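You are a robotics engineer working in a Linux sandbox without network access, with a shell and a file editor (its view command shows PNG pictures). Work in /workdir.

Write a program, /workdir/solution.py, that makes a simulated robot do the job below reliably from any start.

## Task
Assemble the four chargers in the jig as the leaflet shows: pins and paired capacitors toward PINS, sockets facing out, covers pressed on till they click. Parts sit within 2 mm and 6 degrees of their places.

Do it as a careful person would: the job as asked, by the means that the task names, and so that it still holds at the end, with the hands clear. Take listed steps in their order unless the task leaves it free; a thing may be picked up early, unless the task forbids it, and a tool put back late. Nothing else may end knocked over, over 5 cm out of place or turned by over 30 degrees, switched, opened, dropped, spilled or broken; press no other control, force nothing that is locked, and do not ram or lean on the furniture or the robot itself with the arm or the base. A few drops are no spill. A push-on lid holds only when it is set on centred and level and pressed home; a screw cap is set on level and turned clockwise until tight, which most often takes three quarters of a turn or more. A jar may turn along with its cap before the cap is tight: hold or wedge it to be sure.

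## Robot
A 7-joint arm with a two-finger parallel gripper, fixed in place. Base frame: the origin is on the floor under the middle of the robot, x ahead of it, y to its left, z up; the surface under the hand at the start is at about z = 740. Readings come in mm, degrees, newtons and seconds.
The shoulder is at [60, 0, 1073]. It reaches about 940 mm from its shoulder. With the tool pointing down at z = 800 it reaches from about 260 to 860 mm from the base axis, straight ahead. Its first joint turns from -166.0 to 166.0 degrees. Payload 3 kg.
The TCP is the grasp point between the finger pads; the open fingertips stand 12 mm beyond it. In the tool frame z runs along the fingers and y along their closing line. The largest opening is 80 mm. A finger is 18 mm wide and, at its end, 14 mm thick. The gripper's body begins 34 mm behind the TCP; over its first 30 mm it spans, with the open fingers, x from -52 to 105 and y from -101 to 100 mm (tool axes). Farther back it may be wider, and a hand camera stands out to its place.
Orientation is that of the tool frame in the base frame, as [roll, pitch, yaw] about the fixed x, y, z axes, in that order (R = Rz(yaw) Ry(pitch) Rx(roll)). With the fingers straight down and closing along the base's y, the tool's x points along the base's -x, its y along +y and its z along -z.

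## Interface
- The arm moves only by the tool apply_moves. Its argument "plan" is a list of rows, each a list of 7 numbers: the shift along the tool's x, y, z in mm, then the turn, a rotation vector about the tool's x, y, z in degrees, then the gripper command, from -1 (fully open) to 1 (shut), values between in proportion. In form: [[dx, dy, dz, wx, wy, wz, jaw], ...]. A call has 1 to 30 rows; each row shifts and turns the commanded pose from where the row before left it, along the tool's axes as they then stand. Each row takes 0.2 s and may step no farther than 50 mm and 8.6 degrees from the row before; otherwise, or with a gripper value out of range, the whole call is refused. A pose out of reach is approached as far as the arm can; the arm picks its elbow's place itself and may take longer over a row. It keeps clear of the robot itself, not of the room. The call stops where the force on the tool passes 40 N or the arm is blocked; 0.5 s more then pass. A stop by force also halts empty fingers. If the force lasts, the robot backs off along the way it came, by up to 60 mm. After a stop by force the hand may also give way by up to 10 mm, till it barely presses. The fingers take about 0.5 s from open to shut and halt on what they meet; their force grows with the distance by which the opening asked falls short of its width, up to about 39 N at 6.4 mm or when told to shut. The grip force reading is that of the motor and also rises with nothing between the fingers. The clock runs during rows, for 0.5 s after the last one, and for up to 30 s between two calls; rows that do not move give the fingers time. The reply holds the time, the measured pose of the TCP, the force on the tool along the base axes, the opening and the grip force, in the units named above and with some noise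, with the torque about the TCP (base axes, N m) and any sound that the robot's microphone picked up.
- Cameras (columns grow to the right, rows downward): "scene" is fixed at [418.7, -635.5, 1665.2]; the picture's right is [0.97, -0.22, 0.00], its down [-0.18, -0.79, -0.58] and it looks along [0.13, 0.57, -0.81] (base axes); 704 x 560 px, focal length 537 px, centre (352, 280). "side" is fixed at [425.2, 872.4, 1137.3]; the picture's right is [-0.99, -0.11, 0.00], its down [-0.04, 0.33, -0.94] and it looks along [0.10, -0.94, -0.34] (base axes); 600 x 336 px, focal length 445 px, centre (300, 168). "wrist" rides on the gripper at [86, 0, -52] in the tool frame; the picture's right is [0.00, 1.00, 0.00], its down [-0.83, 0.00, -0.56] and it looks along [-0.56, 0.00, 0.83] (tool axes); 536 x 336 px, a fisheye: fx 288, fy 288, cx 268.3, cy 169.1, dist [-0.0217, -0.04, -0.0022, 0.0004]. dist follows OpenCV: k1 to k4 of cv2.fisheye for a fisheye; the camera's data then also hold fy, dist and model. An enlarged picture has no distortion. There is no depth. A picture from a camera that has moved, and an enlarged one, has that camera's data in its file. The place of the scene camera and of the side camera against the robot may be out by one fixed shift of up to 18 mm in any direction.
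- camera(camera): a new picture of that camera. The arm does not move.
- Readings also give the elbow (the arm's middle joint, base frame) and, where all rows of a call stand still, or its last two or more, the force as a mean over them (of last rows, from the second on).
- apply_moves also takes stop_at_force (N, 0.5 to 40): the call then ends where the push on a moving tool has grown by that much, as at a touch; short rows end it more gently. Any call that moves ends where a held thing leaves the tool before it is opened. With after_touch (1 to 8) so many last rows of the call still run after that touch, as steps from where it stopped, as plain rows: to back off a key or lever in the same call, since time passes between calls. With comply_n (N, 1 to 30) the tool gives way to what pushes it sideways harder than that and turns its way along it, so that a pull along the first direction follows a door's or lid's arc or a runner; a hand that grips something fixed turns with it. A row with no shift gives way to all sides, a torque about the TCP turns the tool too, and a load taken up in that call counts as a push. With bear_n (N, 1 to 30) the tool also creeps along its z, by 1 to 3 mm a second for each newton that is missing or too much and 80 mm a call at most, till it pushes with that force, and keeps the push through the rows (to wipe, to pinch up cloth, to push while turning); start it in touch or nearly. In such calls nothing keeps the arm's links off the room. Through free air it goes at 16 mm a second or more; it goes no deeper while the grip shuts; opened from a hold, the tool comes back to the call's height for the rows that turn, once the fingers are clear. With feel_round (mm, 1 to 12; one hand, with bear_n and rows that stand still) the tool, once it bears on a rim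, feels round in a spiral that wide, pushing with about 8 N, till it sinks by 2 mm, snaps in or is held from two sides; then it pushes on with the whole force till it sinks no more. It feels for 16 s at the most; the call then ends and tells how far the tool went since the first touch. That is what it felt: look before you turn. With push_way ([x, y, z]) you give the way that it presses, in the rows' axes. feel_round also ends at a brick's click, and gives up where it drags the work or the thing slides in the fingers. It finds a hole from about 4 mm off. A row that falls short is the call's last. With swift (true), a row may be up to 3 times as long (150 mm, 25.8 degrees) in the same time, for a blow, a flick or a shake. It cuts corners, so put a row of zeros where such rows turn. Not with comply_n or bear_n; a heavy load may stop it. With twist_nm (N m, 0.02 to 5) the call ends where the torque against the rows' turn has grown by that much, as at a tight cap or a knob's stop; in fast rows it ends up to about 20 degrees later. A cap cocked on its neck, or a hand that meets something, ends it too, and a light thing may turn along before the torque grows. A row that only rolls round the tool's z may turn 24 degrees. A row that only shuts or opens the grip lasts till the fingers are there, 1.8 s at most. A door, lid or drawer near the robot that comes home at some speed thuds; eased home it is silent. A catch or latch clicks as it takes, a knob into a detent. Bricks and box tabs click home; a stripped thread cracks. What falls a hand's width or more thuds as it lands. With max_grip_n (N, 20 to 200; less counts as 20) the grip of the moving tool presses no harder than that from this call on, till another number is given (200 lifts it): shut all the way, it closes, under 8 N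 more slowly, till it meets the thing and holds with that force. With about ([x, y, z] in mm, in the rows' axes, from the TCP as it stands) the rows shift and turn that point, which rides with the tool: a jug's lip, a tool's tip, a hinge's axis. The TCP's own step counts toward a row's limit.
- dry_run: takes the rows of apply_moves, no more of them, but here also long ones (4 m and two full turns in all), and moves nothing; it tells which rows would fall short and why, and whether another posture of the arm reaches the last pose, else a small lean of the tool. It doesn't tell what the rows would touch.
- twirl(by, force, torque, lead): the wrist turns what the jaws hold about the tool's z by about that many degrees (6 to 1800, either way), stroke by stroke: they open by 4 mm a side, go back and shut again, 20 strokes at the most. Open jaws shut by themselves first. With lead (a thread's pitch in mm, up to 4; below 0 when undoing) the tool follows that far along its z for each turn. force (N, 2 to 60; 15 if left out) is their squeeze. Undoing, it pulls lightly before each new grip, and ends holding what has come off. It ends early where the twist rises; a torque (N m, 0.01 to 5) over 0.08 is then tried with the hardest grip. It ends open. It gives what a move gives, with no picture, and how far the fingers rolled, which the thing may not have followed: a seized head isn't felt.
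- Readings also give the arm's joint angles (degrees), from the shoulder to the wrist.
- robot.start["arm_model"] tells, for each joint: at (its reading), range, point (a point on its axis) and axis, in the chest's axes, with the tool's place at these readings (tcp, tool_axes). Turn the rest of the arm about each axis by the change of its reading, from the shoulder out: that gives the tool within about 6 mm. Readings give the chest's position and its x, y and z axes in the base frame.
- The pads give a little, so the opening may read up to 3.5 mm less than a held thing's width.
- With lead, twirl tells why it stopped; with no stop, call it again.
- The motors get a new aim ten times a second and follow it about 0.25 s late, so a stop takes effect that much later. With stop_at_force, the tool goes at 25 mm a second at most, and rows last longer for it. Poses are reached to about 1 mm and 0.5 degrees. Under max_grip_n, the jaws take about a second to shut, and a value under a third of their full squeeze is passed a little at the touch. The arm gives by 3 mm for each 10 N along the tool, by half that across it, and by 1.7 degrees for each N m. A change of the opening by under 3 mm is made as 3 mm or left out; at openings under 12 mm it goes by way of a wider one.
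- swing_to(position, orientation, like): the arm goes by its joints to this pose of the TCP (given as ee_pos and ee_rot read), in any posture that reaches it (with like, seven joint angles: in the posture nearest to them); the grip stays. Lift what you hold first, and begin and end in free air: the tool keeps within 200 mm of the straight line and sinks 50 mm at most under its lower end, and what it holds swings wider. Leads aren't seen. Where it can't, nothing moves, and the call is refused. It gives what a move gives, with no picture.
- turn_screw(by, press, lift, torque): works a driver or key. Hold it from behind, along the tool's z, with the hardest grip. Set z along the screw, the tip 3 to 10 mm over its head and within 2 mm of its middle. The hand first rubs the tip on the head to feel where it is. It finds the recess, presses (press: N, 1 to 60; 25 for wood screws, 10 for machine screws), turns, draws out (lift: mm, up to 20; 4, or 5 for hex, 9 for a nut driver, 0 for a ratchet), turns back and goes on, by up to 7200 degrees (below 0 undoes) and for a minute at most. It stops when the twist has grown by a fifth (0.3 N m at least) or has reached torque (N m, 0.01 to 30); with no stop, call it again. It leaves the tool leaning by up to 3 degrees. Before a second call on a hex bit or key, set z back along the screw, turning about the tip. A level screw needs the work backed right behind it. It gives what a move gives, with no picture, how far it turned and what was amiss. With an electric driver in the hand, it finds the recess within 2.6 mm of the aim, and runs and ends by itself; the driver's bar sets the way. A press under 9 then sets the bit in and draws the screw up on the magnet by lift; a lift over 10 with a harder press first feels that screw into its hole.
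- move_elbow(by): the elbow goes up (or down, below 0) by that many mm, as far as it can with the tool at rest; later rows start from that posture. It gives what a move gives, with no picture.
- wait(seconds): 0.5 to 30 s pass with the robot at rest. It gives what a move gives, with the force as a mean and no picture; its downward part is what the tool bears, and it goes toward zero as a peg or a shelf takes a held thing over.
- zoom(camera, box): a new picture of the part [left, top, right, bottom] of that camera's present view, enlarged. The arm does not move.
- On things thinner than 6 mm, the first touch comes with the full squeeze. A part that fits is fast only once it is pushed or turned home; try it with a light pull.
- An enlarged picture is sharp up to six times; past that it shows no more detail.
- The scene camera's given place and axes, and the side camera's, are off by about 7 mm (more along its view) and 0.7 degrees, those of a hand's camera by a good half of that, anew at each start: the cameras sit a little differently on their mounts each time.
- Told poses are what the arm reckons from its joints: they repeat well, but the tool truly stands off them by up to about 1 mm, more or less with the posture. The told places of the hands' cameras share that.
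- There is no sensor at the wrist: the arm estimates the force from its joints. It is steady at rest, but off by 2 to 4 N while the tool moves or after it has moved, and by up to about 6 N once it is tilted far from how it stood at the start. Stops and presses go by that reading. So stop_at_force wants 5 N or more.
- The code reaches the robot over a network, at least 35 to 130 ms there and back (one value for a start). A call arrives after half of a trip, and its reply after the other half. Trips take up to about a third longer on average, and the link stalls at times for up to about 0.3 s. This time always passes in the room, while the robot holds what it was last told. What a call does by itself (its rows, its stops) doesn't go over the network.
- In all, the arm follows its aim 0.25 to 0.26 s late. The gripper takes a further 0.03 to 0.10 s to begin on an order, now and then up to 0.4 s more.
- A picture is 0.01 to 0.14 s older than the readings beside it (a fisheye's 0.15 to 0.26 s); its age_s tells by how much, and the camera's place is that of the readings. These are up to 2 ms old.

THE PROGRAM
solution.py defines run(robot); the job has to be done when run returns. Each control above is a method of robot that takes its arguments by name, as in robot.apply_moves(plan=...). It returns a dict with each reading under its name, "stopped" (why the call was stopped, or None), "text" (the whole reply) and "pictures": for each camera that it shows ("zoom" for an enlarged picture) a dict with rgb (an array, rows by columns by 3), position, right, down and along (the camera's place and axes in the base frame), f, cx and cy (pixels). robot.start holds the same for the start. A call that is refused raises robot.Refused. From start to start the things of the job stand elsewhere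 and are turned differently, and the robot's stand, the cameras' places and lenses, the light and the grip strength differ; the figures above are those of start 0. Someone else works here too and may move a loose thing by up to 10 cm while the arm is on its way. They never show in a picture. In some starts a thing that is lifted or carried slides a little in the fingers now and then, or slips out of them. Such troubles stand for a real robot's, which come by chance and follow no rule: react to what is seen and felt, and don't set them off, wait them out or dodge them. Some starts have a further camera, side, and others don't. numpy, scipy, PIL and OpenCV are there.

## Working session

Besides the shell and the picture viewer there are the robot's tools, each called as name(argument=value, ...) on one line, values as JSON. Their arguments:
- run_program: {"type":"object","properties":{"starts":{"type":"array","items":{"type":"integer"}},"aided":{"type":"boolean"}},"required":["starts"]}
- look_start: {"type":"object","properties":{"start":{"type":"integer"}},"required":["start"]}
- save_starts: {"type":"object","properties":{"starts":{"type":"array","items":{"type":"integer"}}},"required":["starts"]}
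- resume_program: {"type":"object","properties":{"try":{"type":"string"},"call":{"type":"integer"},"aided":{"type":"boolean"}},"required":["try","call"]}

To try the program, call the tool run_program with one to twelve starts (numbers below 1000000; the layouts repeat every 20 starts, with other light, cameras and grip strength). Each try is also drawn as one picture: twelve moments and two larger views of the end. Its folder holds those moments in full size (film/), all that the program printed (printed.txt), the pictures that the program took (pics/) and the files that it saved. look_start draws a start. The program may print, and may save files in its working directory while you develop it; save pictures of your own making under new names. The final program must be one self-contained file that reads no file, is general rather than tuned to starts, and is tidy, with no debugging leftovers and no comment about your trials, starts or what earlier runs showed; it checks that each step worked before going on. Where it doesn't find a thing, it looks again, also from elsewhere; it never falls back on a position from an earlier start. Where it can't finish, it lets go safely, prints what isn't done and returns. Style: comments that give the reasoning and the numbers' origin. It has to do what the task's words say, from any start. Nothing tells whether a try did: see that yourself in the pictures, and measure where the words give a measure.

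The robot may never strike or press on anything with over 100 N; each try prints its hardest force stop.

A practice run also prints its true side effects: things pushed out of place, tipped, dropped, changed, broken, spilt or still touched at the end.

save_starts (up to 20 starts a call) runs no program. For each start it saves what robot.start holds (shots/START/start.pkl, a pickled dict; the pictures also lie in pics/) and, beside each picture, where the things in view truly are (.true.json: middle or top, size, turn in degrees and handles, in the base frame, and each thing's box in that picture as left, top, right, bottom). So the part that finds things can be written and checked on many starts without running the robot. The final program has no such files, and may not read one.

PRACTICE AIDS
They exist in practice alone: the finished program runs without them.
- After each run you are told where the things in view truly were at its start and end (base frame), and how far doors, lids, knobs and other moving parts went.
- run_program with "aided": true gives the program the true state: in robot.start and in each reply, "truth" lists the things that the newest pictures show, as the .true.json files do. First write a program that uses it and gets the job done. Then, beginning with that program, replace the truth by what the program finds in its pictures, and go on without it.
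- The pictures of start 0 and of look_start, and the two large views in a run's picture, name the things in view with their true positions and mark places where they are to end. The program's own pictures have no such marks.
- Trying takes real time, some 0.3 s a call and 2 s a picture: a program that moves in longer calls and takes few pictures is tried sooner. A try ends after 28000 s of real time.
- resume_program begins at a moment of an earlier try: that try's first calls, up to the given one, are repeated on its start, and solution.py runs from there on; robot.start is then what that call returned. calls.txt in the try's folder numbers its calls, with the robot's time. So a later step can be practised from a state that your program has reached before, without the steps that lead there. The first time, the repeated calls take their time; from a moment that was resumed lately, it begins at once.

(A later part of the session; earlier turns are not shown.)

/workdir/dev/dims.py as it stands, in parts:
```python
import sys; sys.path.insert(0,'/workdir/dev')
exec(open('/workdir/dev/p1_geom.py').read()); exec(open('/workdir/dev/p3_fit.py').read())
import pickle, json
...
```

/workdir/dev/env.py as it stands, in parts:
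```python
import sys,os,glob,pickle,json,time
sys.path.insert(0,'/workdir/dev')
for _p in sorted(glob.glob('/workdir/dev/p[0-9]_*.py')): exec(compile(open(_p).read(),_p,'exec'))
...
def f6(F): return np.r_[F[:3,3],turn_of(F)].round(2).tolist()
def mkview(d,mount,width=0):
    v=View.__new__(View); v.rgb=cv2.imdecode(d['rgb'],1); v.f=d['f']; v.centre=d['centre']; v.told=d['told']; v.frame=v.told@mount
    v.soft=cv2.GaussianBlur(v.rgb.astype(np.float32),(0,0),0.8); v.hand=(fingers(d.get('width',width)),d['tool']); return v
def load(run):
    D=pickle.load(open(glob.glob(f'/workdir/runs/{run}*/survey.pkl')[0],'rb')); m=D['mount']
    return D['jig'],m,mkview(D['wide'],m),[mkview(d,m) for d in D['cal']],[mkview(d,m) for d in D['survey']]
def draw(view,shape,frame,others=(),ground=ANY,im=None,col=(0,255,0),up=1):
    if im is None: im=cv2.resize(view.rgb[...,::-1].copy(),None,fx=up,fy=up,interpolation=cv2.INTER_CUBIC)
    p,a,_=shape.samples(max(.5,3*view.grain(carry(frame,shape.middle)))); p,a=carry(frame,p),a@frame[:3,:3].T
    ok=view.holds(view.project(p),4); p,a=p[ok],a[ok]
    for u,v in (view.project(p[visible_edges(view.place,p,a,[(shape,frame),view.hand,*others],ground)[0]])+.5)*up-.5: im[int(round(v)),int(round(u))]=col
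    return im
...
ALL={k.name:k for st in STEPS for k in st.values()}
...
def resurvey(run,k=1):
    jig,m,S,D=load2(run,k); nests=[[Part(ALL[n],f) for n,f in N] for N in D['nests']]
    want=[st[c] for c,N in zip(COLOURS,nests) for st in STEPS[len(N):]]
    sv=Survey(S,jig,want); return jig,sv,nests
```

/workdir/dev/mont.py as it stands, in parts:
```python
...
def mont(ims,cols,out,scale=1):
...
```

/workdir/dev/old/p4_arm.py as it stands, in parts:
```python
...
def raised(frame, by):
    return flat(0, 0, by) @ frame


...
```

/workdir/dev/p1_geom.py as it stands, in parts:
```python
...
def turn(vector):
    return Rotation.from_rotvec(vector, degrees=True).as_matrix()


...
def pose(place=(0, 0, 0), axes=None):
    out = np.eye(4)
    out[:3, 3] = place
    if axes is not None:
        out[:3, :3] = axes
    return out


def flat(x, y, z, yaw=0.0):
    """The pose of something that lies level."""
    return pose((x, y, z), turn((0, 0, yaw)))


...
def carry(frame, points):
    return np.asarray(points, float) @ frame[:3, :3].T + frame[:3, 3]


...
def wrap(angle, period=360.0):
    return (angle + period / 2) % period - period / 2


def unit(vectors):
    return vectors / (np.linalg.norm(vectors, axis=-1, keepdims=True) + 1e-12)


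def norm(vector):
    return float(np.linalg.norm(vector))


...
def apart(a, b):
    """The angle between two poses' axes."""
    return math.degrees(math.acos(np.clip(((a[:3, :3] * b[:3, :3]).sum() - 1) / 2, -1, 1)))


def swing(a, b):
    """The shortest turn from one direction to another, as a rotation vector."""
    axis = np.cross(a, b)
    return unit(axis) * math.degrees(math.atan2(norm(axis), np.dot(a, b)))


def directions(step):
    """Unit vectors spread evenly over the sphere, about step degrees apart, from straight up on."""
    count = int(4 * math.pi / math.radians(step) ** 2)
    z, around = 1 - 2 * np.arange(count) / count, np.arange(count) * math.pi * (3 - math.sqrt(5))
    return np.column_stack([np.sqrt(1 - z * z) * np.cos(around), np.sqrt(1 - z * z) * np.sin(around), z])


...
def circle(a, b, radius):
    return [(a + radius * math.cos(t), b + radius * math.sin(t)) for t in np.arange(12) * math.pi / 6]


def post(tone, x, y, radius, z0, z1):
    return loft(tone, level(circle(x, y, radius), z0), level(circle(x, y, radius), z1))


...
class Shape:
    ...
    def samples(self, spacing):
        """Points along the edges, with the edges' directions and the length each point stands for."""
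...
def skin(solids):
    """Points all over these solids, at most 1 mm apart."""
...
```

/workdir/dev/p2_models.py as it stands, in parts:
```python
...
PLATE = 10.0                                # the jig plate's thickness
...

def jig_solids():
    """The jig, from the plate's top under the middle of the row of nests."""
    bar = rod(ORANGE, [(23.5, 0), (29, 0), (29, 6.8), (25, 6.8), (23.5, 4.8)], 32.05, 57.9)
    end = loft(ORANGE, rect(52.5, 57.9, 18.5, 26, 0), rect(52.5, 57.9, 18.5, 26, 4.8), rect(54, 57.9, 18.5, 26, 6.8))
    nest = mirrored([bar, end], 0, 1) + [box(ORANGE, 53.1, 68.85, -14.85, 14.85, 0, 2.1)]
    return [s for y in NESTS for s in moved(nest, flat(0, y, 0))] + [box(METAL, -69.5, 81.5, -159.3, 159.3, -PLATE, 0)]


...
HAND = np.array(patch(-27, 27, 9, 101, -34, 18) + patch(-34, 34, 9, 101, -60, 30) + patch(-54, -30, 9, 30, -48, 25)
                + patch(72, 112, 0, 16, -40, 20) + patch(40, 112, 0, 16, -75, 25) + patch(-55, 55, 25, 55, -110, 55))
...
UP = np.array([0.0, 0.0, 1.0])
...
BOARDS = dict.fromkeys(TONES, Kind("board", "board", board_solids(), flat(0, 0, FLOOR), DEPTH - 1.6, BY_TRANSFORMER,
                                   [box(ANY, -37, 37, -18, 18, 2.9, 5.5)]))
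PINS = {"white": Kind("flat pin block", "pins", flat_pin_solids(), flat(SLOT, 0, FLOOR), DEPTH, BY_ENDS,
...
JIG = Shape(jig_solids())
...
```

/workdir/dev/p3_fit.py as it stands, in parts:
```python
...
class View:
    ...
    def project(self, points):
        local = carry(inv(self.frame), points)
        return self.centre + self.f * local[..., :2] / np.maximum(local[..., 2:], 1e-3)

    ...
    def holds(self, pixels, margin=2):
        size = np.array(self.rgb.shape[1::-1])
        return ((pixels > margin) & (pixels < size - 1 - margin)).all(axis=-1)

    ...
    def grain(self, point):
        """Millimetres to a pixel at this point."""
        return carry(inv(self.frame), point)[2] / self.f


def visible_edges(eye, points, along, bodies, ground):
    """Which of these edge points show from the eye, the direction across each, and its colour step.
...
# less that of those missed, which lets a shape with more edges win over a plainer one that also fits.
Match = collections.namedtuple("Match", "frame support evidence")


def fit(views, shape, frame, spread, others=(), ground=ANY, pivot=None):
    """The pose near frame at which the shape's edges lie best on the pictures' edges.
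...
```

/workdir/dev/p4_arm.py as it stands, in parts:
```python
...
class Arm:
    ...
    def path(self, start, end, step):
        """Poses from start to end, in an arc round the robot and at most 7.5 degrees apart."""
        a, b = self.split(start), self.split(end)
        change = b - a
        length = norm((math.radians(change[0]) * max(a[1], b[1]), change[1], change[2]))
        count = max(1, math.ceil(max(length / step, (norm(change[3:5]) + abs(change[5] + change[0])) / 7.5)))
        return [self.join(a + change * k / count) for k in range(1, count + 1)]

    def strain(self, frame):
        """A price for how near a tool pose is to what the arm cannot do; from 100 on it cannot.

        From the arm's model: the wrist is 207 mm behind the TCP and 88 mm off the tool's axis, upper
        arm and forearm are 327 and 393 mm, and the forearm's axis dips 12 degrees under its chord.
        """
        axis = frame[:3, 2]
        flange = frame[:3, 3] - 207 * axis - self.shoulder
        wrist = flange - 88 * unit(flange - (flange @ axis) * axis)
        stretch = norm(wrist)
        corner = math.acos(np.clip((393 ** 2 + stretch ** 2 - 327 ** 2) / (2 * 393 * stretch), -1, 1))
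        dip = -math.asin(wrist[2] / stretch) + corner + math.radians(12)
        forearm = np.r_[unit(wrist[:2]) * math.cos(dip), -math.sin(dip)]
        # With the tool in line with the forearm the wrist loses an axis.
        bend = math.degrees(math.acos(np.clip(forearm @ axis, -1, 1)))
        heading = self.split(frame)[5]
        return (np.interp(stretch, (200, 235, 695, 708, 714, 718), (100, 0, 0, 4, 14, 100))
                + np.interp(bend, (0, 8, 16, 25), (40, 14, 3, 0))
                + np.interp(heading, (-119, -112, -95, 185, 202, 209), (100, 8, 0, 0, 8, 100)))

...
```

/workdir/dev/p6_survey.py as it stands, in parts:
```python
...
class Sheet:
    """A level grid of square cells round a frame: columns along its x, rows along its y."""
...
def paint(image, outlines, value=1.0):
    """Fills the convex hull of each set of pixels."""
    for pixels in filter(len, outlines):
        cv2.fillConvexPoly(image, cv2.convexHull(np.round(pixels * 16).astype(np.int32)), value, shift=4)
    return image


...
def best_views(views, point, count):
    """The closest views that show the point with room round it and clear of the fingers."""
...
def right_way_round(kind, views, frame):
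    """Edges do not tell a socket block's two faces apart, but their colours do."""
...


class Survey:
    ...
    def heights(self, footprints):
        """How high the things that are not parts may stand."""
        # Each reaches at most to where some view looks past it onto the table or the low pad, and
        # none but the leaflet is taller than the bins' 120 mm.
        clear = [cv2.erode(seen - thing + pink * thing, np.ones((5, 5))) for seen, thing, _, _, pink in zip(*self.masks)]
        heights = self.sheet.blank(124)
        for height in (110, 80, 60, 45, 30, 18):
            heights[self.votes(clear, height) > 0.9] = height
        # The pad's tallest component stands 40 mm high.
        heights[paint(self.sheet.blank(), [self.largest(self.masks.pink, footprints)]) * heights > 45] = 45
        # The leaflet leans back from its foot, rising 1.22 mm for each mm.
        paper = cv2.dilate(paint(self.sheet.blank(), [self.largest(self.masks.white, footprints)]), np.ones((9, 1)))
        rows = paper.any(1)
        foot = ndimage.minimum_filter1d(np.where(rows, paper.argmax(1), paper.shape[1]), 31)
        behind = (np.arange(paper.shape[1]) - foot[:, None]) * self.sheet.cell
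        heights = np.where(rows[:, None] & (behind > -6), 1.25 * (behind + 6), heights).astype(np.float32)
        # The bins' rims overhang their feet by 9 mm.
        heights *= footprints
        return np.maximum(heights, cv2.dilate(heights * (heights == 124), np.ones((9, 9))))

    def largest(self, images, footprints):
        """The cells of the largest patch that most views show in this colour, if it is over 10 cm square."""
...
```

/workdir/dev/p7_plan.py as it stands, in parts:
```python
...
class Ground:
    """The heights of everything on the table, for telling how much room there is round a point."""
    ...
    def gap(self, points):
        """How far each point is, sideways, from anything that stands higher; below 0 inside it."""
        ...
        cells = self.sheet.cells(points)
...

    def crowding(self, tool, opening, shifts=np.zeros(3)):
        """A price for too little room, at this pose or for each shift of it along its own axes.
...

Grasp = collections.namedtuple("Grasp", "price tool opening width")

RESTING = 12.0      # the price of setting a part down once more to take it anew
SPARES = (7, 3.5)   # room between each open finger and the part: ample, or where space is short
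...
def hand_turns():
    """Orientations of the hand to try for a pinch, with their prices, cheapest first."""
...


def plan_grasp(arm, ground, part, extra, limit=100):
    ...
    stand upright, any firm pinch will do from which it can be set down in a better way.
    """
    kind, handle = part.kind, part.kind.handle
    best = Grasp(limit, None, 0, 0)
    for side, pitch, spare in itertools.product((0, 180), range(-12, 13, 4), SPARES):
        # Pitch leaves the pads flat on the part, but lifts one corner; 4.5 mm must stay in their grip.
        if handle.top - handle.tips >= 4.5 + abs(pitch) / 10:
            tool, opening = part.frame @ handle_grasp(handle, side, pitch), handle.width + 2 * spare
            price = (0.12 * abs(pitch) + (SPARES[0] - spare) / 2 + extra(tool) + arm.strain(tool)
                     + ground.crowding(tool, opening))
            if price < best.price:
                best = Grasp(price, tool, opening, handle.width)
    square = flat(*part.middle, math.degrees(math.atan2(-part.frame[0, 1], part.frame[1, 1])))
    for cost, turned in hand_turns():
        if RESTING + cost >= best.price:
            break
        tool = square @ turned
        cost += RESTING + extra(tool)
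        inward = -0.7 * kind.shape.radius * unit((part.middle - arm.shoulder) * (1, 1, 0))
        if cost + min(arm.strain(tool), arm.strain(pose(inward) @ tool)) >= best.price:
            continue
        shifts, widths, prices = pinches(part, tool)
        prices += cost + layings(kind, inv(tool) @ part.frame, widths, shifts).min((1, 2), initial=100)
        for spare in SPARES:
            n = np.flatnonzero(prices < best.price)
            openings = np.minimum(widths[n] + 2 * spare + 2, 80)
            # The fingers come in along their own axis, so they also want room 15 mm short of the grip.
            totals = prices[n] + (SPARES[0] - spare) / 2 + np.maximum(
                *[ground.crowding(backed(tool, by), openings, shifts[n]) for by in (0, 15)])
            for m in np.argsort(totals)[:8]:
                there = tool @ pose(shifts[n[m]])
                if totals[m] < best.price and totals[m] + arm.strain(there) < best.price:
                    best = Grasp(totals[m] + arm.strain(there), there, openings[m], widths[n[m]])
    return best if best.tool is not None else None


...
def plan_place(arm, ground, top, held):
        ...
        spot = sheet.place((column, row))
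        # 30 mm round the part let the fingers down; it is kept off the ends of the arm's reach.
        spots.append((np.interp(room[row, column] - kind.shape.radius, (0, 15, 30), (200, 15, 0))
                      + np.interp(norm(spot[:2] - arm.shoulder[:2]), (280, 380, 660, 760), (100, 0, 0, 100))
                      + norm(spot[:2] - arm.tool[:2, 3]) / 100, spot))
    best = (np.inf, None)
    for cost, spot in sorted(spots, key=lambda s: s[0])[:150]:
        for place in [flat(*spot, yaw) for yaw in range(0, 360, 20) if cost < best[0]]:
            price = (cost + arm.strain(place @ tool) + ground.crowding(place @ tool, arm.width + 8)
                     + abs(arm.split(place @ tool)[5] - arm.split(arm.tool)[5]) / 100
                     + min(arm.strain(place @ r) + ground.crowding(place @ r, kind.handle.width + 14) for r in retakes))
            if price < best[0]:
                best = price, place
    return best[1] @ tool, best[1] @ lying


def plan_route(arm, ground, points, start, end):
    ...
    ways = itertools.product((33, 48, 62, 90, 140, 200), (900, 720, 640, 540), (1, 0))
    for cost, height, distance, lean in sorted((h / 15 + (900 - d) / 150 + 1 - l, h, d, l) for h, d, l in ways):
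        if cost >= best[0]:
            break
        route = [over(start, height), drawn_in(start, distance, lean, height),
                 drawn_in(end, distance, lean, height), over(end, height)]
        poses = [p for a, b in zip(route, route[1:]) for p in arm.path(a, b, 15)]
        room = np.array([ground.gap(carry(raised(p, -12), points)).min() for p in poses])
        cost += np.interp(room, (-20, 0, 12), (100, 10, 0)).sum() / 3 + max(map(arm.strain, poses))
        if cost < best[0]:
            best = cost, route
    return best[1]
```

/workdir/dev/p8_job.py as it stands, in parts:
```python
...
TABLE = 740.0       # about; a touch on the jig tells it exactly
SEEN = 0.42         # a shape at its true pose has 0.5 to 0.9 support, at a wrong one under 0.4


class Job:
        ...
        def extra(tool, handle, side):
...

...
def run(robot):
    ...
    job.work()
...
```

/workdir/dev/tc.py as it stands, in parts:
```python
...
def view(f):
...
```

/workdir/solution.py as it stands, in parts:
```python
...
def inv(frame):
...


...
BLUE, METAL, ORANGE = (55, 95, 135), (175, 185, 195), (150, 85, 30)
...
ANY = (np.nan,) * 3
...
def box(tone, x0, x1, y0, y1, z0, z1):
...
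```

View /workdir/pics/a.png

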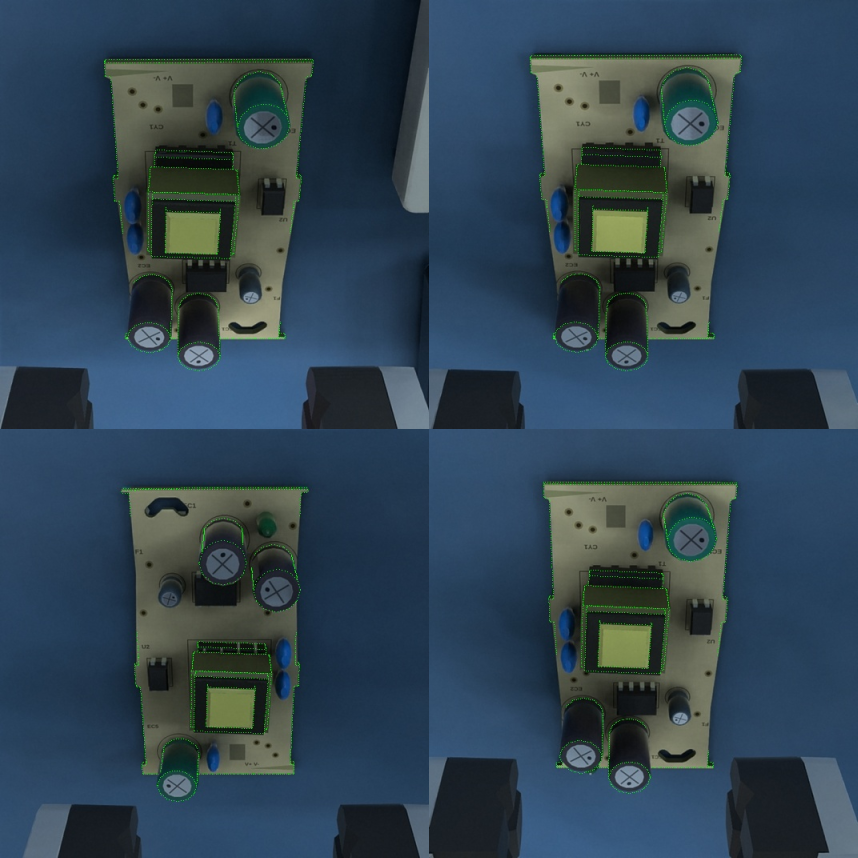

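```bash
cd /workdir/dev; cat > ed.py <<'E'
def sub(f,old,new):
    s=open(f).read(); assert s.count(old)==1,(f,old,s.count(old)); open(f,'w').write(s.replace(old,new))
def between(f,a,b,new):
    s=open(f).read(); i=s.index(a); j=s.index(b,i) if b else len(s); open(f,'w').write(s[:i]+new+s[j:])
E
python3 - <<'E'
from ed import *
sub('p2_models.py','''def jig_solids():''','''def small_components():
    """The board's chips, disc capacitors and other low parts."""
    return [box(ANY, -37, 37, -18, 18, 2.9, 6.5), box(ANY, -14, 2, -17, -13, 6, 10.5), box(ANY, -33, -25, -2, 2, 6, 10.5),
            box(ANY, 28, 34, -14, -8, 6, 9), post(ANY, 15.5, 9.6, 3, 6, 10.5)]


def jig_solids():''')
sub('p2_models.py',"[box(ANY, -37, 37, -18, 18, 2.9, 5.5)]))","small_components()))")
sub('p6_survey.py',"np.ones((9, 9))))\n\n    def largest","np.ones((9, 3))))\n\n    def largest")
sub('p6_survey.py',"# The bins' rims overhang their feet by 9 mm.","# At their sides, the bins' rims overhang their feet by 9 mm.")
between('p4_arm.py','    def strain(self, frame):','        stretch = norm(wrist)','''    def wrist(self, frame):
        """The wrist's centre: by the arm's model 207 mm behind the TCP and 88 mm off the tool's axis."""
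        axis = frame[:3, 2]
        flange = frame[:3, 3] - 207 * axis
        inward = self.shoulder - flange
        return flange + 88 * unit(inward - (inward @ axis) * axis)

    def strain(self, frame):
        """A price for how near a tool pose is to what the arm cannot do; from 100 on it cannot.

        Upper arm and forearm are 327 and 393 mm long, and the forearm's axis dips 12 degrees under its chord.
        """
        axis, wrist = frame[:3, 2], self.wrist(frame) - self.shoulder
''')
sub('p7_plan.py','''

Grasp = collections''','''

def awkward(arm, ground, tool):
    """The arm's strain, and a price for its wrist, which is 120 mm thick, coming down on things."""
    return arm.strain(tool) + np.interp(ground.gap(arm.wrist(tool)[None] - 65 * UP)[0], (30, 70), (100, 0))


Grasp = collections''')
s=open('p7_plan.py').read()
s=s.replace("extra(tool) + arm.strain(tool)\n","extra(tool) + awkward(arm, ground, tool)\n")
s=s.replace('''                there = tool @ pose(shifts[n[m]])
                if totals[m] < best.price and totals[m] + arm.strain(there) < best.price:
                    best = Grasp(totals[m] + arm.strain(there), there, openings[m], widths[n[m]])
''','''                there = tool @ pose(shifts[n[m]])
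                price = totals[m] + awkward(arm, ground, there) if totals[m] < best.price else best.price
                if price < best.price:
                    best = Grasp(price, there, openings[m], widths[n[m]])
''')
s=s.replace('''        inward = -0.7 * kind.shape.radius * unit((part.middle - arm.shoulder) * (1, 1, 0))
        if cost + min(arm.strain(tool), arm.strain(pose(inward) @ tool)) >= best.price:
            continue
''','''        # Skip what no shift along the part could make good.
        if (ground.gap(carry(raised(tool, 15), HAND)).min() < -kind.shape.radius
                or cost + min(arm.strain(tool), arm.strain(inward @ tool)) >= best.price):
            continue
''')
s=s.replace('''    for cost, turned in hand_turns():''','''    inward = pose(0.7 * kind.shape.radius * unit((arm.shoulder - part.middle) * (1, 1, 0)))
    for cost, turned in hand_turns():''')
s=s.replace("cost + arm.strain(place @ tool) + ground","cost + awkward(arm, ground, place @ tool) + ground")
s=s.replace("min(arm.strain(place @ r) + ground.crowding(place @ r, kind.handle.width + 14) for r in retakes))","min(awkward(arm, ground, place @ r) + ground.crowding(place @ r, kind.handle.width + 14)\n                           for r in retakes))")
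s=s.replace("+ max(map(arm.strain, poses))","+ max(awkward(arm, ground, p) for p in poses)")
open('p7_plan.py','w').write(s)
E
git mv -k p8_job.py p9_job.py 2>/dev/null || mv p8_job.py p9_job.py
cat > p8_hunt.py <<'E'
# ---------------------------------------------------------------------------
# Searching for a part that has fallen, and may lie any way up or lean on anything
# ---------------------------------------------------------------------------

SLANTS = 8          # edges are sorted by their direction in the picture, 22.5 degrees to a class
TILE = 33.0         # the search goes by squares of this size, within which perspective hardly changes


def slant_of(dx, dy):
    return np.arctan2(dy, dx) * SLANTS / math.pi


def stray_edges(view, bodies, tolerance):
    """For each slant, how near each pixel is to an edge that none of the bodies accounts for.

    tolerance is in pixels. The mean around each pixel is taken off, so clutter as such earns nothing.
    """
    even = 16 * np.sqrt(view.soft + 4)              # evens out the steps between dark and between bright faces
    dx, dy = cv2.Sobel(even, -1, 1, 0), cv2.Sobel(even, -1, 0, 1)
    channel = np.hypot(dx, dy).argmax(2)[..., None]
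    dx, dy = [np.take_along_axis(d, channel, 2)[..., 0] for d in (dx, dy)]
    # Sobel's kernel gives 8 times the step: edges start at 5 levels a pixel and are followed down to 3.
    edges = cv2.Canny(dx.astype(np.int16), dy.astype(np.int16), 24, 40, L2gradient=True) > 0
    known = np.zeros(edges.shape, np.uint8)
    for shape, frame in bodies:
        points, along, _ = shape.samples(1.0)
        points, along = carry(frame, points), along @ frame[:3, :3].T
        for pixel in view.project(points[visible_edges(view.place, points, along, bodies, BLUE)[0]]):
            cv2.circle(known, np.round(pixel).astype(int).tolist(), 2, 1, -1)
    shape, tool = view.hand
    paint(known, [view.project(carry(tool, np.vstack(shape.corners)))], 1)
    slant, maps = slant_of(dy, -dx), []
    for k in range(SLANTS):
        these = edges & (known == 0) & (abs(wrap(slant - k, SLANTS)) < 0.9)
        near = np.exp(-0.5 * (cv2.distanceTransform((~these).astype(np.uint8), cv2.DIST_L2, 3).clip(0, 99) / tolerance) ** 2)
        maps.append(near - cv2.GaussianBlur(near, (0, 0), 5 * tolerance))
    return np.array(maps)


class Postures:
    """All the ways a kind of part may be turned, each with the edges that it shows from any side."""

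    def __init__(self, kind):
        shape = kind.shape
        # Steps of turn that move the part's ends by 7 mm at most.
        step = min(13, math.degrees(7 / shape.radius))
        ups = [up for up in directions(step) if kind.tumbles or up[2] > math.cos(math.radians(40))]
        yaws = np.arange(0, 180 if kind.either_way or kind.role == "socket" else 360, step)
        self.axes = np.array([turn(swing(up, UP)) @ spin for up in ups + [-UP] * 0 for spin in turn(np.outer(yaws, UP))])
        points, along, _ = shape.samples(2.0)
        self.sides = directions(14)
        shown = np.array([visible_edges(shape.middle + 250 * side, points, along, [(shape, np.eye(4))], BLUE)[0]
                          for side in self.sides])
        some = np.flatnonzero(shown.any(0))
        some = some[::1 + len(some) // 260]
        self.points, self.along, self.shown = points[some], along[some], shown[:, some]
        # Each posture is placed with its middle over the origin and its lowest point on it.
        self.places = -self.axes @ shape.middle
        self.places[:, 2] = -(self.axes[:, 2] @ np.vstack(shape.corners).T).min(1)

    def votes(self, view, maps, centre, shifts, cell):
        """How well each posture's edges fall on the view's, at each of these shifts from centre."""
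        sight = unit(view.place - centre) @ self.axes
        posture, point = np.nonzero(self.shown[(sight @ self.sides.T).argmax(1)])
        axes = self.axes[posture]
        points = centre + self.places[posture] + np.einsum("nij,nj->ni", axes, self.points[point])
        pixels = view.project(points)
        ahead = view.project(points + np.einsum("nij,nj->ni", axes, self.along[point])) - pixels
        slants = np.round(slant_of(*ahead.T)).astype(int) % SLANTS
        # Points that share a cell and a slant share a column, so all postures take one matrix product.
        cells = np.round(pixels / cell).astype(int)
        low, size = cells.min(0), np.ptp(cells, axis=0) + 1
        used, column = np.unique(np.ravel_multi_index((slants, *(cells - low).T), (SLANTS, *size)), return_inverse=True)
        slant, *cells = np.unravel_index(used, (SLANTS, *size))
        spots = ((np.transpose(cells) + low) * cell)[:, None] + (view.project(centre + shifts) - view.project(centre))
        found = np.vstack([cv2.remap(maps[k], spots[slant == k].astype(np.float32), None, cv2.INTER_NEAREST)
                           for k in np.unique(slant)])
        weights = 1 / np.sqrt(np.bincount(posture, minlength=len(self.axes)))[posture]
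        return sparse.csr_matrix((weights.astype(np.float32), (posture, column)), (len(self.axes), len(used))) @ found


postures = functools.lru_cache(maxsize=None)(Postures)


def could_lie(ground, kind, frame, leeway):
    """Whether a part at this pose rests on something without reaching into anything, give or take leeway."""
    points = carry(frame, kind.skin[::7])
    return (ground.gap(points + leeway * UP) < -leeway).mean() < 0.03 and ground.gap(points - leeway * UP).min() < leeway


def hunt(views, kind, place, reach, sheet, bodies):
    """The pose of a part of this kind that lies within reach of the place, or None; bodies is all else."""
    ground, ways, shape = Ground(sheet, bodies), postures(kind), kind.shape
    place = np.r_[place[:2], ground.table]
    bodies = [(s, f) for s, f in bodies if norm(f[:2, 3] - place[:2]) < s.radius + reach + 90]
    tolerances = [(1.2 + shape.radius / 50) / view.grain(place) for view in views]
    maps = [stray_edges(view, bodies, tolerance) for view, tolerance in zip(views, tolerances)]
    guesses = []
    for x, y in itertools.product(np.arange(-4, 5) * TILE, repeat=2):
        if norm((x, y)) > reach:
            continue
        centre = place + (x, y, 0)
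        # The part's lowest point is on the table, or on one of the things that stand round here.
        near = ground.gap(centre + np.outer(np.arange(0, 34, 3.3) - 2, UP)) < shape.radius + TILE / 2
        across = np.linspace(-TILE / 2, TILE / 2, 12)
        shifts = np.array(list(itertools.product(across, across, 3.3 * np.flatnonzero(near))))
        score = sum(ways.votes(view, m, centre, shifts, t) for view, m, t in zip(views, maps, tolerances))
        best = score.argmax(1)
        score = score[np.arange(len(best)), best]
        guesses += [(score[n], pose(centre + shifts[best[n]] + ways.places[n], ways.axes[n])) for n in np.argsort(-score)[:150]]

    def refined(frame):
        for spread in ((2, 2, 2, 4, 4, 4), (0.7, 0.7, 0.7, 1.5, 1.5, 1.5)):
            match = fit(views, shape, frame, spread, bodies, BLUE, frame @ pose(shape.middle))
            frame = match.frame
        return match if could_lie(ground, kind, frame, 2.5) else Match(frame, 0.0, 0.0)

    starts = []
    for _, frame in sorted(guesses, key=lambda guess: -guess[0])[:1500]:
        if (len(starts) < 16 and could_lie(ground, kind, frame, 5)
                and all(apart(frame, other) > 18 or norm((frame - other)[:3] @ (*shape.middle, 1)) > 6 for other in starts)):
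            starts.append(frame)
    best = max(map(refined, starts), key=lambda match: match.evidence if match.support else -np.inf, default=None)
    if best is None or best.support < SEEN:
        return None
    if kind.tumbles:
        # Only its tabs and pins tell which way up a block is, so each way is tried from the same place.
        core = pose((0, 0, 9.35))
        flips = [best.frame @ core @ pose(axes=turn(180 * axis)) @ inv(core) for axis in np.eye(3)]
        best = max([best, *map(refined, flips)], key=lambda match: match.evidence)
    return right_way_round(kind, views, best.frame)


E
python3 - <<'E'
import sys; sys.path.insert(0,'/workdir/dev')
from ed import *
import os; os.chdir('/workdir/dev')
sub('p9_job.py',"SEEN = 0.42         # a shape at its true pose has 0.5 to 0.9 support, at a wrong one under 0.4\n","")
sub('p3_fit.py','''Match = collections.namedtuple("Match", "frame support evidence")
''','''Match = collections.namedtuple("Match", "frame support evidence")

SEEN = 0.42         # a shape at its true pose has 0.5 to 0.9 support, at a wrong one under 0.4
''')
sub('p8_hunt.py'," + [-UP] * 0","")
E
cat > th.py <<'E'
from env import *
def loadh(f):
    D=pickle.load(open(f,'rb')); V=[mkview(d,D['mount']) for d in D['survey']]; jig=D['jig']
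    B=[(JIG,jig)]+[(ALL[n].shape,F) for n,F in D['loose']+sum(D['nests'],[])]
    return D,V,ALL[D['kind']],Sheet(jig@flat(0,0,-PLATE),(-330,-700),(480,700),2.0),B
def overlay(V,kind,F,B,n=3,size=200):
    out=[]
    for v in V[:n]:
        im=draw(v,kind.shape,F,B,BLUE,up=2); P=carry(F,kind.shape.middle); c=v.project(P)*2+.5; h=2*(kind.shape.radius+8)/v.grain(P)
        out.append(cv2.warpAffine(im,np.array([[size/2/h,0,size/2-c[0]*size/2/h],[0,size/2/h,size/2-c[1]*size/2/h]]),(size,size),flags=cv2.INTER_AREA))
    return out
if __name__=='__main__':
    D,V,kind,sheet,B=loadh('/workdir/runs/018_start24/drop2.pkl'); t=time.time(); W=postures(kind); print(W.axes.shape,W.shown.sum(1).mean(),time.time()-t)
    F=hunt(V,kind,D['at'][:3,3],100,sheet,B); print(time.time()-t,F is not None and f6(F))
    ims=overlay(V,kind,F,B,4) if F is not None else []
    jig,sv,nests=resurvey('016_start0',2); kind=ALL['round pin block']; P=np.array([704,-167,753.]); V=best_views(sv.views,P,4); B=[(JIG,jig)]+[p.body for p in sv.parts+sum(nests,[])]
    t=time.time(); F=hunt(V,kind,P+(30,20,0),70,sv.sheet,B); print(time.time()-t,F is not None and f6(F))
    ims+=overlay(V,kind,F,B,4) if F is not None else []
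    mont(ims,4,'/workdir/pics/a.png')
E
python3 th.py
```

```text
(2320, 3, 3) 70.17619047619047 1.725358009338379
271.81682896614075 [599.65, 12.93, 739.55, -0.32, -0.14, -1.32]
109.65907216072083 [687.44, -155.08, 749.41, -5.37, 17.6, -38.66]
```

View /workdir/pics/a.png

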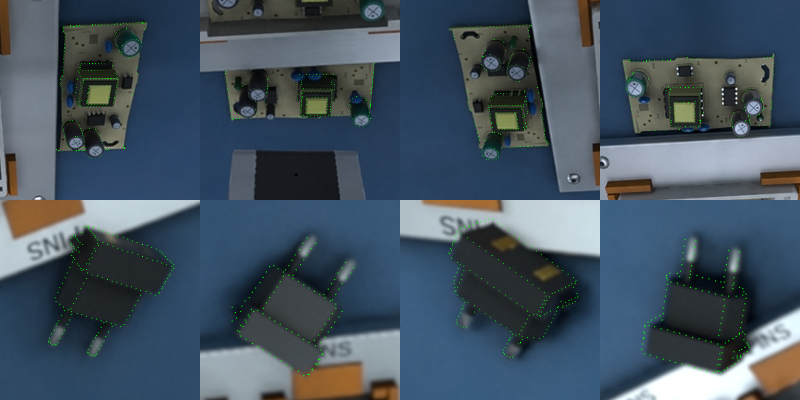

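```bash
cd /workdir/dev; cat > tpr.py <<'E'
from th import *
import cProfile,pstats
D,V,kind,sheet,B=loadh('/workdir/runs/018_start24/drop2.pkl'); postures(kind)
cProfile.run("hunt(V,kind,D['at'][:3,3]+(0,40,0),35,sheet,B)",'/tmp/prof'); pstats.Stats('/tmp/prof').sort_stats('tottime').print_stats(10)
E
python3 tpr.py | cut -c1-150 | tail -18
```

```text
         4775989 function calls (4775229 primitive calls) in 79.290 seconds

   Ordered by: internal time
   List reduced from 313 to 10 due to restriction <10>

   ncalls  tottime  percall  cumtime  percall filename:lineno(function)
       25   25.369    1.015   59.377    2.375 /workdir/dev/p8_hunt.py:61(votes)
       25    8.303    0.332    8.303    0.332 {built-in method scipy.sparse._sparsetools.csr_matvecs}
     1010    4.851    0.005   11.093    0.011 /workdir/dev/p1_geom.py:189(cast)
    47402    4.712    0.000    4.712    0.000 {method 'astype' of 'numpy.ndarray' objects}
   310660    3.361    0.000    3.361    0.000 {method 'reduce' of 'numpy.ufunc' objects}
     2600    2.750    0.001    2.750    0.001 {remap}
       40    1.692    0.042    1.692    0.042 {GaussianBlur}
    12183    0.814    0.000    0.823    0.000 /workdir/dev/p1_geom.py:49(carry)
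```

```bash
cd /workdir/dev; cat > p8_hunt.py <<'E'
# ---------------------------------------------------------------------------
# Searching for a part that has fallen, and may lie any way up or lean on anything
# ---------------------------------------------------------------------------

SLANTS = 8          # edges are sorted by their direction in the picture, 22.5 degrees to a class
TILE = 33.0         # the search goes by squares of this size, within which perspective hardly changes


def slant_of(dx, dy):
    return np.arctan2(dy, dx) * SLANTS / math.pi


class Strays:
    """The edges in a view that none of the bodies accounts for.

    For each slant, a coarse map tells how near each cell is to such an edge. The mean around each
    cell is taken off, so clutter as such earns nothing.
    """

    MARGIN = 30     # blank cells round the maps, more than any shift within a tile

    def __init__(self, view, bodies, cell):
        self.view, self.cell = view, cell
        even = 16 * np.sqrt(view.soft + 4)          # evens out the steps between dark and between bright faces
        dx, dy = cv2.Sobel(even, -1, 1, 0), cv2.Sobel(even, -1, 0, 1)
        channel = np.hypot(dx, dy).argmax(2)[..., None]
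        dx, dy = [np.take_along_axis(d, channel, 2)[..., 0] for d in (dx, dy)]
        # Sobel's kernel gives 8 times the step: edges start at 5 levels a pixel and are followed down to 3.
        edges = cv2.Canny(dx.astype(np.int16), dy.astype(np.int16), 24, 40, L2gradient=True)
        for shape, frame in bodies:
            points, along, _ = shape.samples(1.0)
            points, along = carry(frame, points), along @ frame[:3, :3].T
            for pixel in view.project(points[visible_edges(view.place, points, along, bodies, BLUE)[0]]):
                cv2.circle(edges, np.round(pixel).astype(int).tolist(), 2, 0, -1)
        shape, tool = view.hand
        paint(edges, [view.project(carry(tool, np.vstack(shape.corners)))], 0)
        slant, maps = slant_of(dy, -dx), []
        rows, columns = [np.arange(0, size - 1, cell).round().astype(int) for size in edges.shape]
        for k in range(SLANTS):
            others = (edges == 0) | (abs(wrap(slant - k, SLANTS)) > 0.9)
            distance = cv2.distanceTransform(others.astype(np.uint8), cv2.DIST_L2, 3)[np.ix_(rows, columns)]
            near = np.exp(-0.5 * np.minimum(distance / cell, 9) ** 2)
            maps.append(np.pad(near - cv2.GaussianBlur(near, (0, 0), 5), self.MARGIN))
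        self.maps = np.array(maps)

    def cells(self, points):
        """Where points fall, as indices into one flattened map."""
        return np.round(self.view.project(points) / self.cell + self.MARGIN).astype(int) @ (1, self.maps.shape[2])


class Postures:
    """All the ways a kind of part may be turned, and the edges that it shows from each side."""

    def __init__(self, kind):
        shape = kind.shape
        # Steps of turn that move the part's ends by 7 mm at most.
        step = min(14, math.degrees(7 / shape.radius))
        ups = [up for up in directions(step) if kind.tumbles or up[2] > math.cos(math.radians(40))]
        spins = turn(np.outer(np.arange(0, 360 if kind.role in ("board", "pins") else 180, step), UP))
        self.axes = np.concatenate([spins @ turn(swing(up, UP)) if up[2] < 0 else turn(swing(up, UP)) @ spins
                                    for up in ups])
        points, along, _ = shape.samples(2.0)
        self.sides = directions(14)
        shown = np.array([visible_edges(shape.middle + 250 * side, points, along, [(shape, np.eye(4))], BLUE)[0]
                          for side in self.sides])
        some = np.flatnonzero(shown.any(0))
        some = some[::1 + len(some) // 220]
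        self.points, self.along, self.shown = points[some], along[some], shown[:, some]
        # Each posture is placed with its middle over the origin and its lowest point level with it.
        self.places = -self.axes @ shape.middle
        self.places[:, 2] = -(self.axes[:, 2] @ np.vstack(shape.corners).T).min(1)

    def votes(self, strays, centre, shifts):
        """How well each posture's edges fall on the stray ones, at each of these shifts from centre."""
        view = strays.view
        posture, point = np.nonzero(self.shown[(unit(view.place - centre) @ self.axes @ self.sides.T).argmax(1)])
        weights = 1 / np.sqrt(np.bincount(posture)[posture])
        points, along = [np.einsum("nij,nj->ni", self.axes[posture], v[point]) for v in (self.points, self.along)]
        points += centre + self.places[posture]
        pixels = view.project(points)
        slants = np.round(slant_of(*(view.project(points + along) - pixels).T)).astype(int) % SLANTS
        inside = view.holds(pixels)
        # Points that share a cell and a slant share a column, so all postures take one matrix product.
        used, column = np.unique((slants * strays.maps[0].size + strays.cells(points))[inside], return_inverse=True)
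        steps, step = np.unique(strays.cells(centre + shifts) - strays.cells(centre), return_inverse=True)
        edges = sparse.csr_matrix((weights[inside], (posture[inside], column)), (len(self.axes), len(used)), np.float32)
        return (edges @ strays.maps.take(used[:, None] + steps, mode="clip"))[:, step]


postures = functools.lru_cache(maxsize=None)(Postures)


def could_lie(ground, kind, frame, leeway):
    """Whether a part at this pose rests on something without reaching into anything, give or take leeway."""
    points = carry(frame, kind.skin[::7])
    return (ground.gap(points + leeway * UP) < -leeway).mean() < 0.03 and ground.gap(points - leeway * UP).min() < leeway


def guess_poses(kind, strays, ground, centres):
    """The likeliest poses of a part within the tiles at these centres, no two of them alike."""
    ways, shape, guesses = postures(kind), kind.shape, []
    across, heights = np.linspace(-TILE / 2, TILE / 2, 11), np.arange(0, 34, 3.4)
    for centre in centres:
        # The part's lowest point is on the table, or on one of the things that stand round here.
        near = ground.gap(centre + np.outer(heights - 2, UP)) < 0.7 * shape.radius + TILE / 2
        shifts = np.array(list(itertools.product(across, across, heights[near])))
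        score = sum(ways.votes(s, centre, shifts) for s in strays)
        score, best = score.max(1), score.argmax(1)
        guesses += [(score[n], pose(centre + shifts[best[n]] + ways.places[n], ways.axes[n]))
                    for n in np.argsort(-score)[:150]]
    frames = []
    for _, frame in sorted(guesses, key=lambda guess: -guess[0]):
        if (len(frames) < 12
                and all(apart(frame, f) > 18 or norm(carry(frame, shape.middle) - carry(f, shape.middle)) > 6 for f in frames)
                and could_lie(ground, kind, frame, 5)):
            frames.append(frame)
    return frames


def hunt(views, kind, place, sheet, bodies):
    """The pose of a part of this kind that lies within 11 cm of the place, or None; bodies is all else."""
    ground, shape = Ground(sheet, bodies), kind.shape
    place = np.r_[place[:2], ground.table]
    bodies = [(s, f) for s, f in bodies if norm(f[:2, 3] - place[:2]) < s.radius + 170]
    strays = [Strays(view, bodies, (1.3 + shape.radius / 50) / view.grain(place)) for view in views]

    def refined(frame, spread=(2, 2, 2, 4, 4, 4)):
        match = fit(views, shape, frame, spread, bodies, BLUE, frame @ pose(shape.middle))
        return match if could_lie(ground, kind, match.frame, 2.5) else Match(match.frame, 0.0, -np.inf)

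    def better(*matches):
        return max(matches, key=lambda match: match.evidence)

    # The nine nearest tiles come first, and the ring round them only if they hold nothing convincing.
    tiles = sorted(itertools.product(range(-3, 4), repeat=2), key=norm)
    best = Match(None, 0.0, -np.inf)
    for some in (tiles[:9], tiles[9:37]):
        if best.support < 0.6:
            best = better(best, *map(refined, guess_poses(kind, strays, ground, place + TILE * np.pad(some, ((0, 0), (0, 1))))))
    if best.frame is None:
        return None
    if kind.tumbles:
        # Only its tabs and pins tell which way up a block is, so each way is tried from the same place.
        core = pose((0, 0, 9.35))
        best = better(best, *[refined(best.frame @ core @ pose(axes=turn(180 * axis)) @ inv(core)) for axis in np.eye(3)])
    best = refined(best.frame, (0.7, 0.7, 0.7, 1.5, 1.5, 1.5))
    return right_way_round(kind, views, best.frame) if best.support > SEEN else None


E
python3 - <<'E'
from ed import *
sub('p8_hunt.py','''        self.axes = np.concatenate([spins @ turn(swing(up, UP)) if up[2] < 0 else turn(swing(up, UP)) @ spins
                                    for up in ups])
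''','''        # Half a turn about its own axis is enough for a part that looks the same from both ends.
        self.axes = np.concatenate([turn(swing(UP, up)) @ spins for up in ups])
''')
s=open('th.py').read().replace("[:3,3],100,sheet","[:3,3],sheet").replace("(30,20,0),70,","(30,20,0),"); open('th.py','w').write(s)
s=open('tpr.py').read().replace(",35,sheet",",sheet"); open('tpr.py','w').write(s)
E
python3 th.py;  python3 tpr.py | cut -c1-150 | tail -18
```

```text
(2320, 3, 3) 56.82380952380952 1.822035789489746
24.18552327156067 [599.65, 12.93, 739.55, -0.32, -0.14, -1.31]
89.79108929634094 [687.53, -155.06, 749.25, -5.4, 17.22, -38.84]
         2695592 function calls (2695536 primitive calls) in 15.088 seconds

   Ordered by: internal time
   List reduced from 330 to 10 due to restriction <10>

   ncalls  tottime  percall  cumtime  percall filename:lineno(function)
       45    2.574    0.057    2.574    0.057 {method 'take' of 'numpy.ndarray' objects}
      460    1.796    0.004    4.303    0.009 /workdir/dev/p1_geom.py:189(cast)
       45    1.777    0.039    8.256    0.183 /workdir/dev/p8_hunt.py:73(votes)
       45    1.690    0.038    1.690    0.038 {built-in method scipy.sparse._sparsetools.csr_matvecs}
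   165880    1.239    0.000    1.239    0.000 {method 'reduce' of 'numpy.ufunc' objects}
     1435    0.647    0.000    1.108    0.001 /workdir/dev/p3_fit.py:22(project)
     6746    0.461    0.000    0.464    0.000 /workdir/dev/p1_geom.py:49(carry)
      285    0.363    0.001    0.363    0.001 {built-in method numpy._core._multiarray_umath.c_einsum}
```

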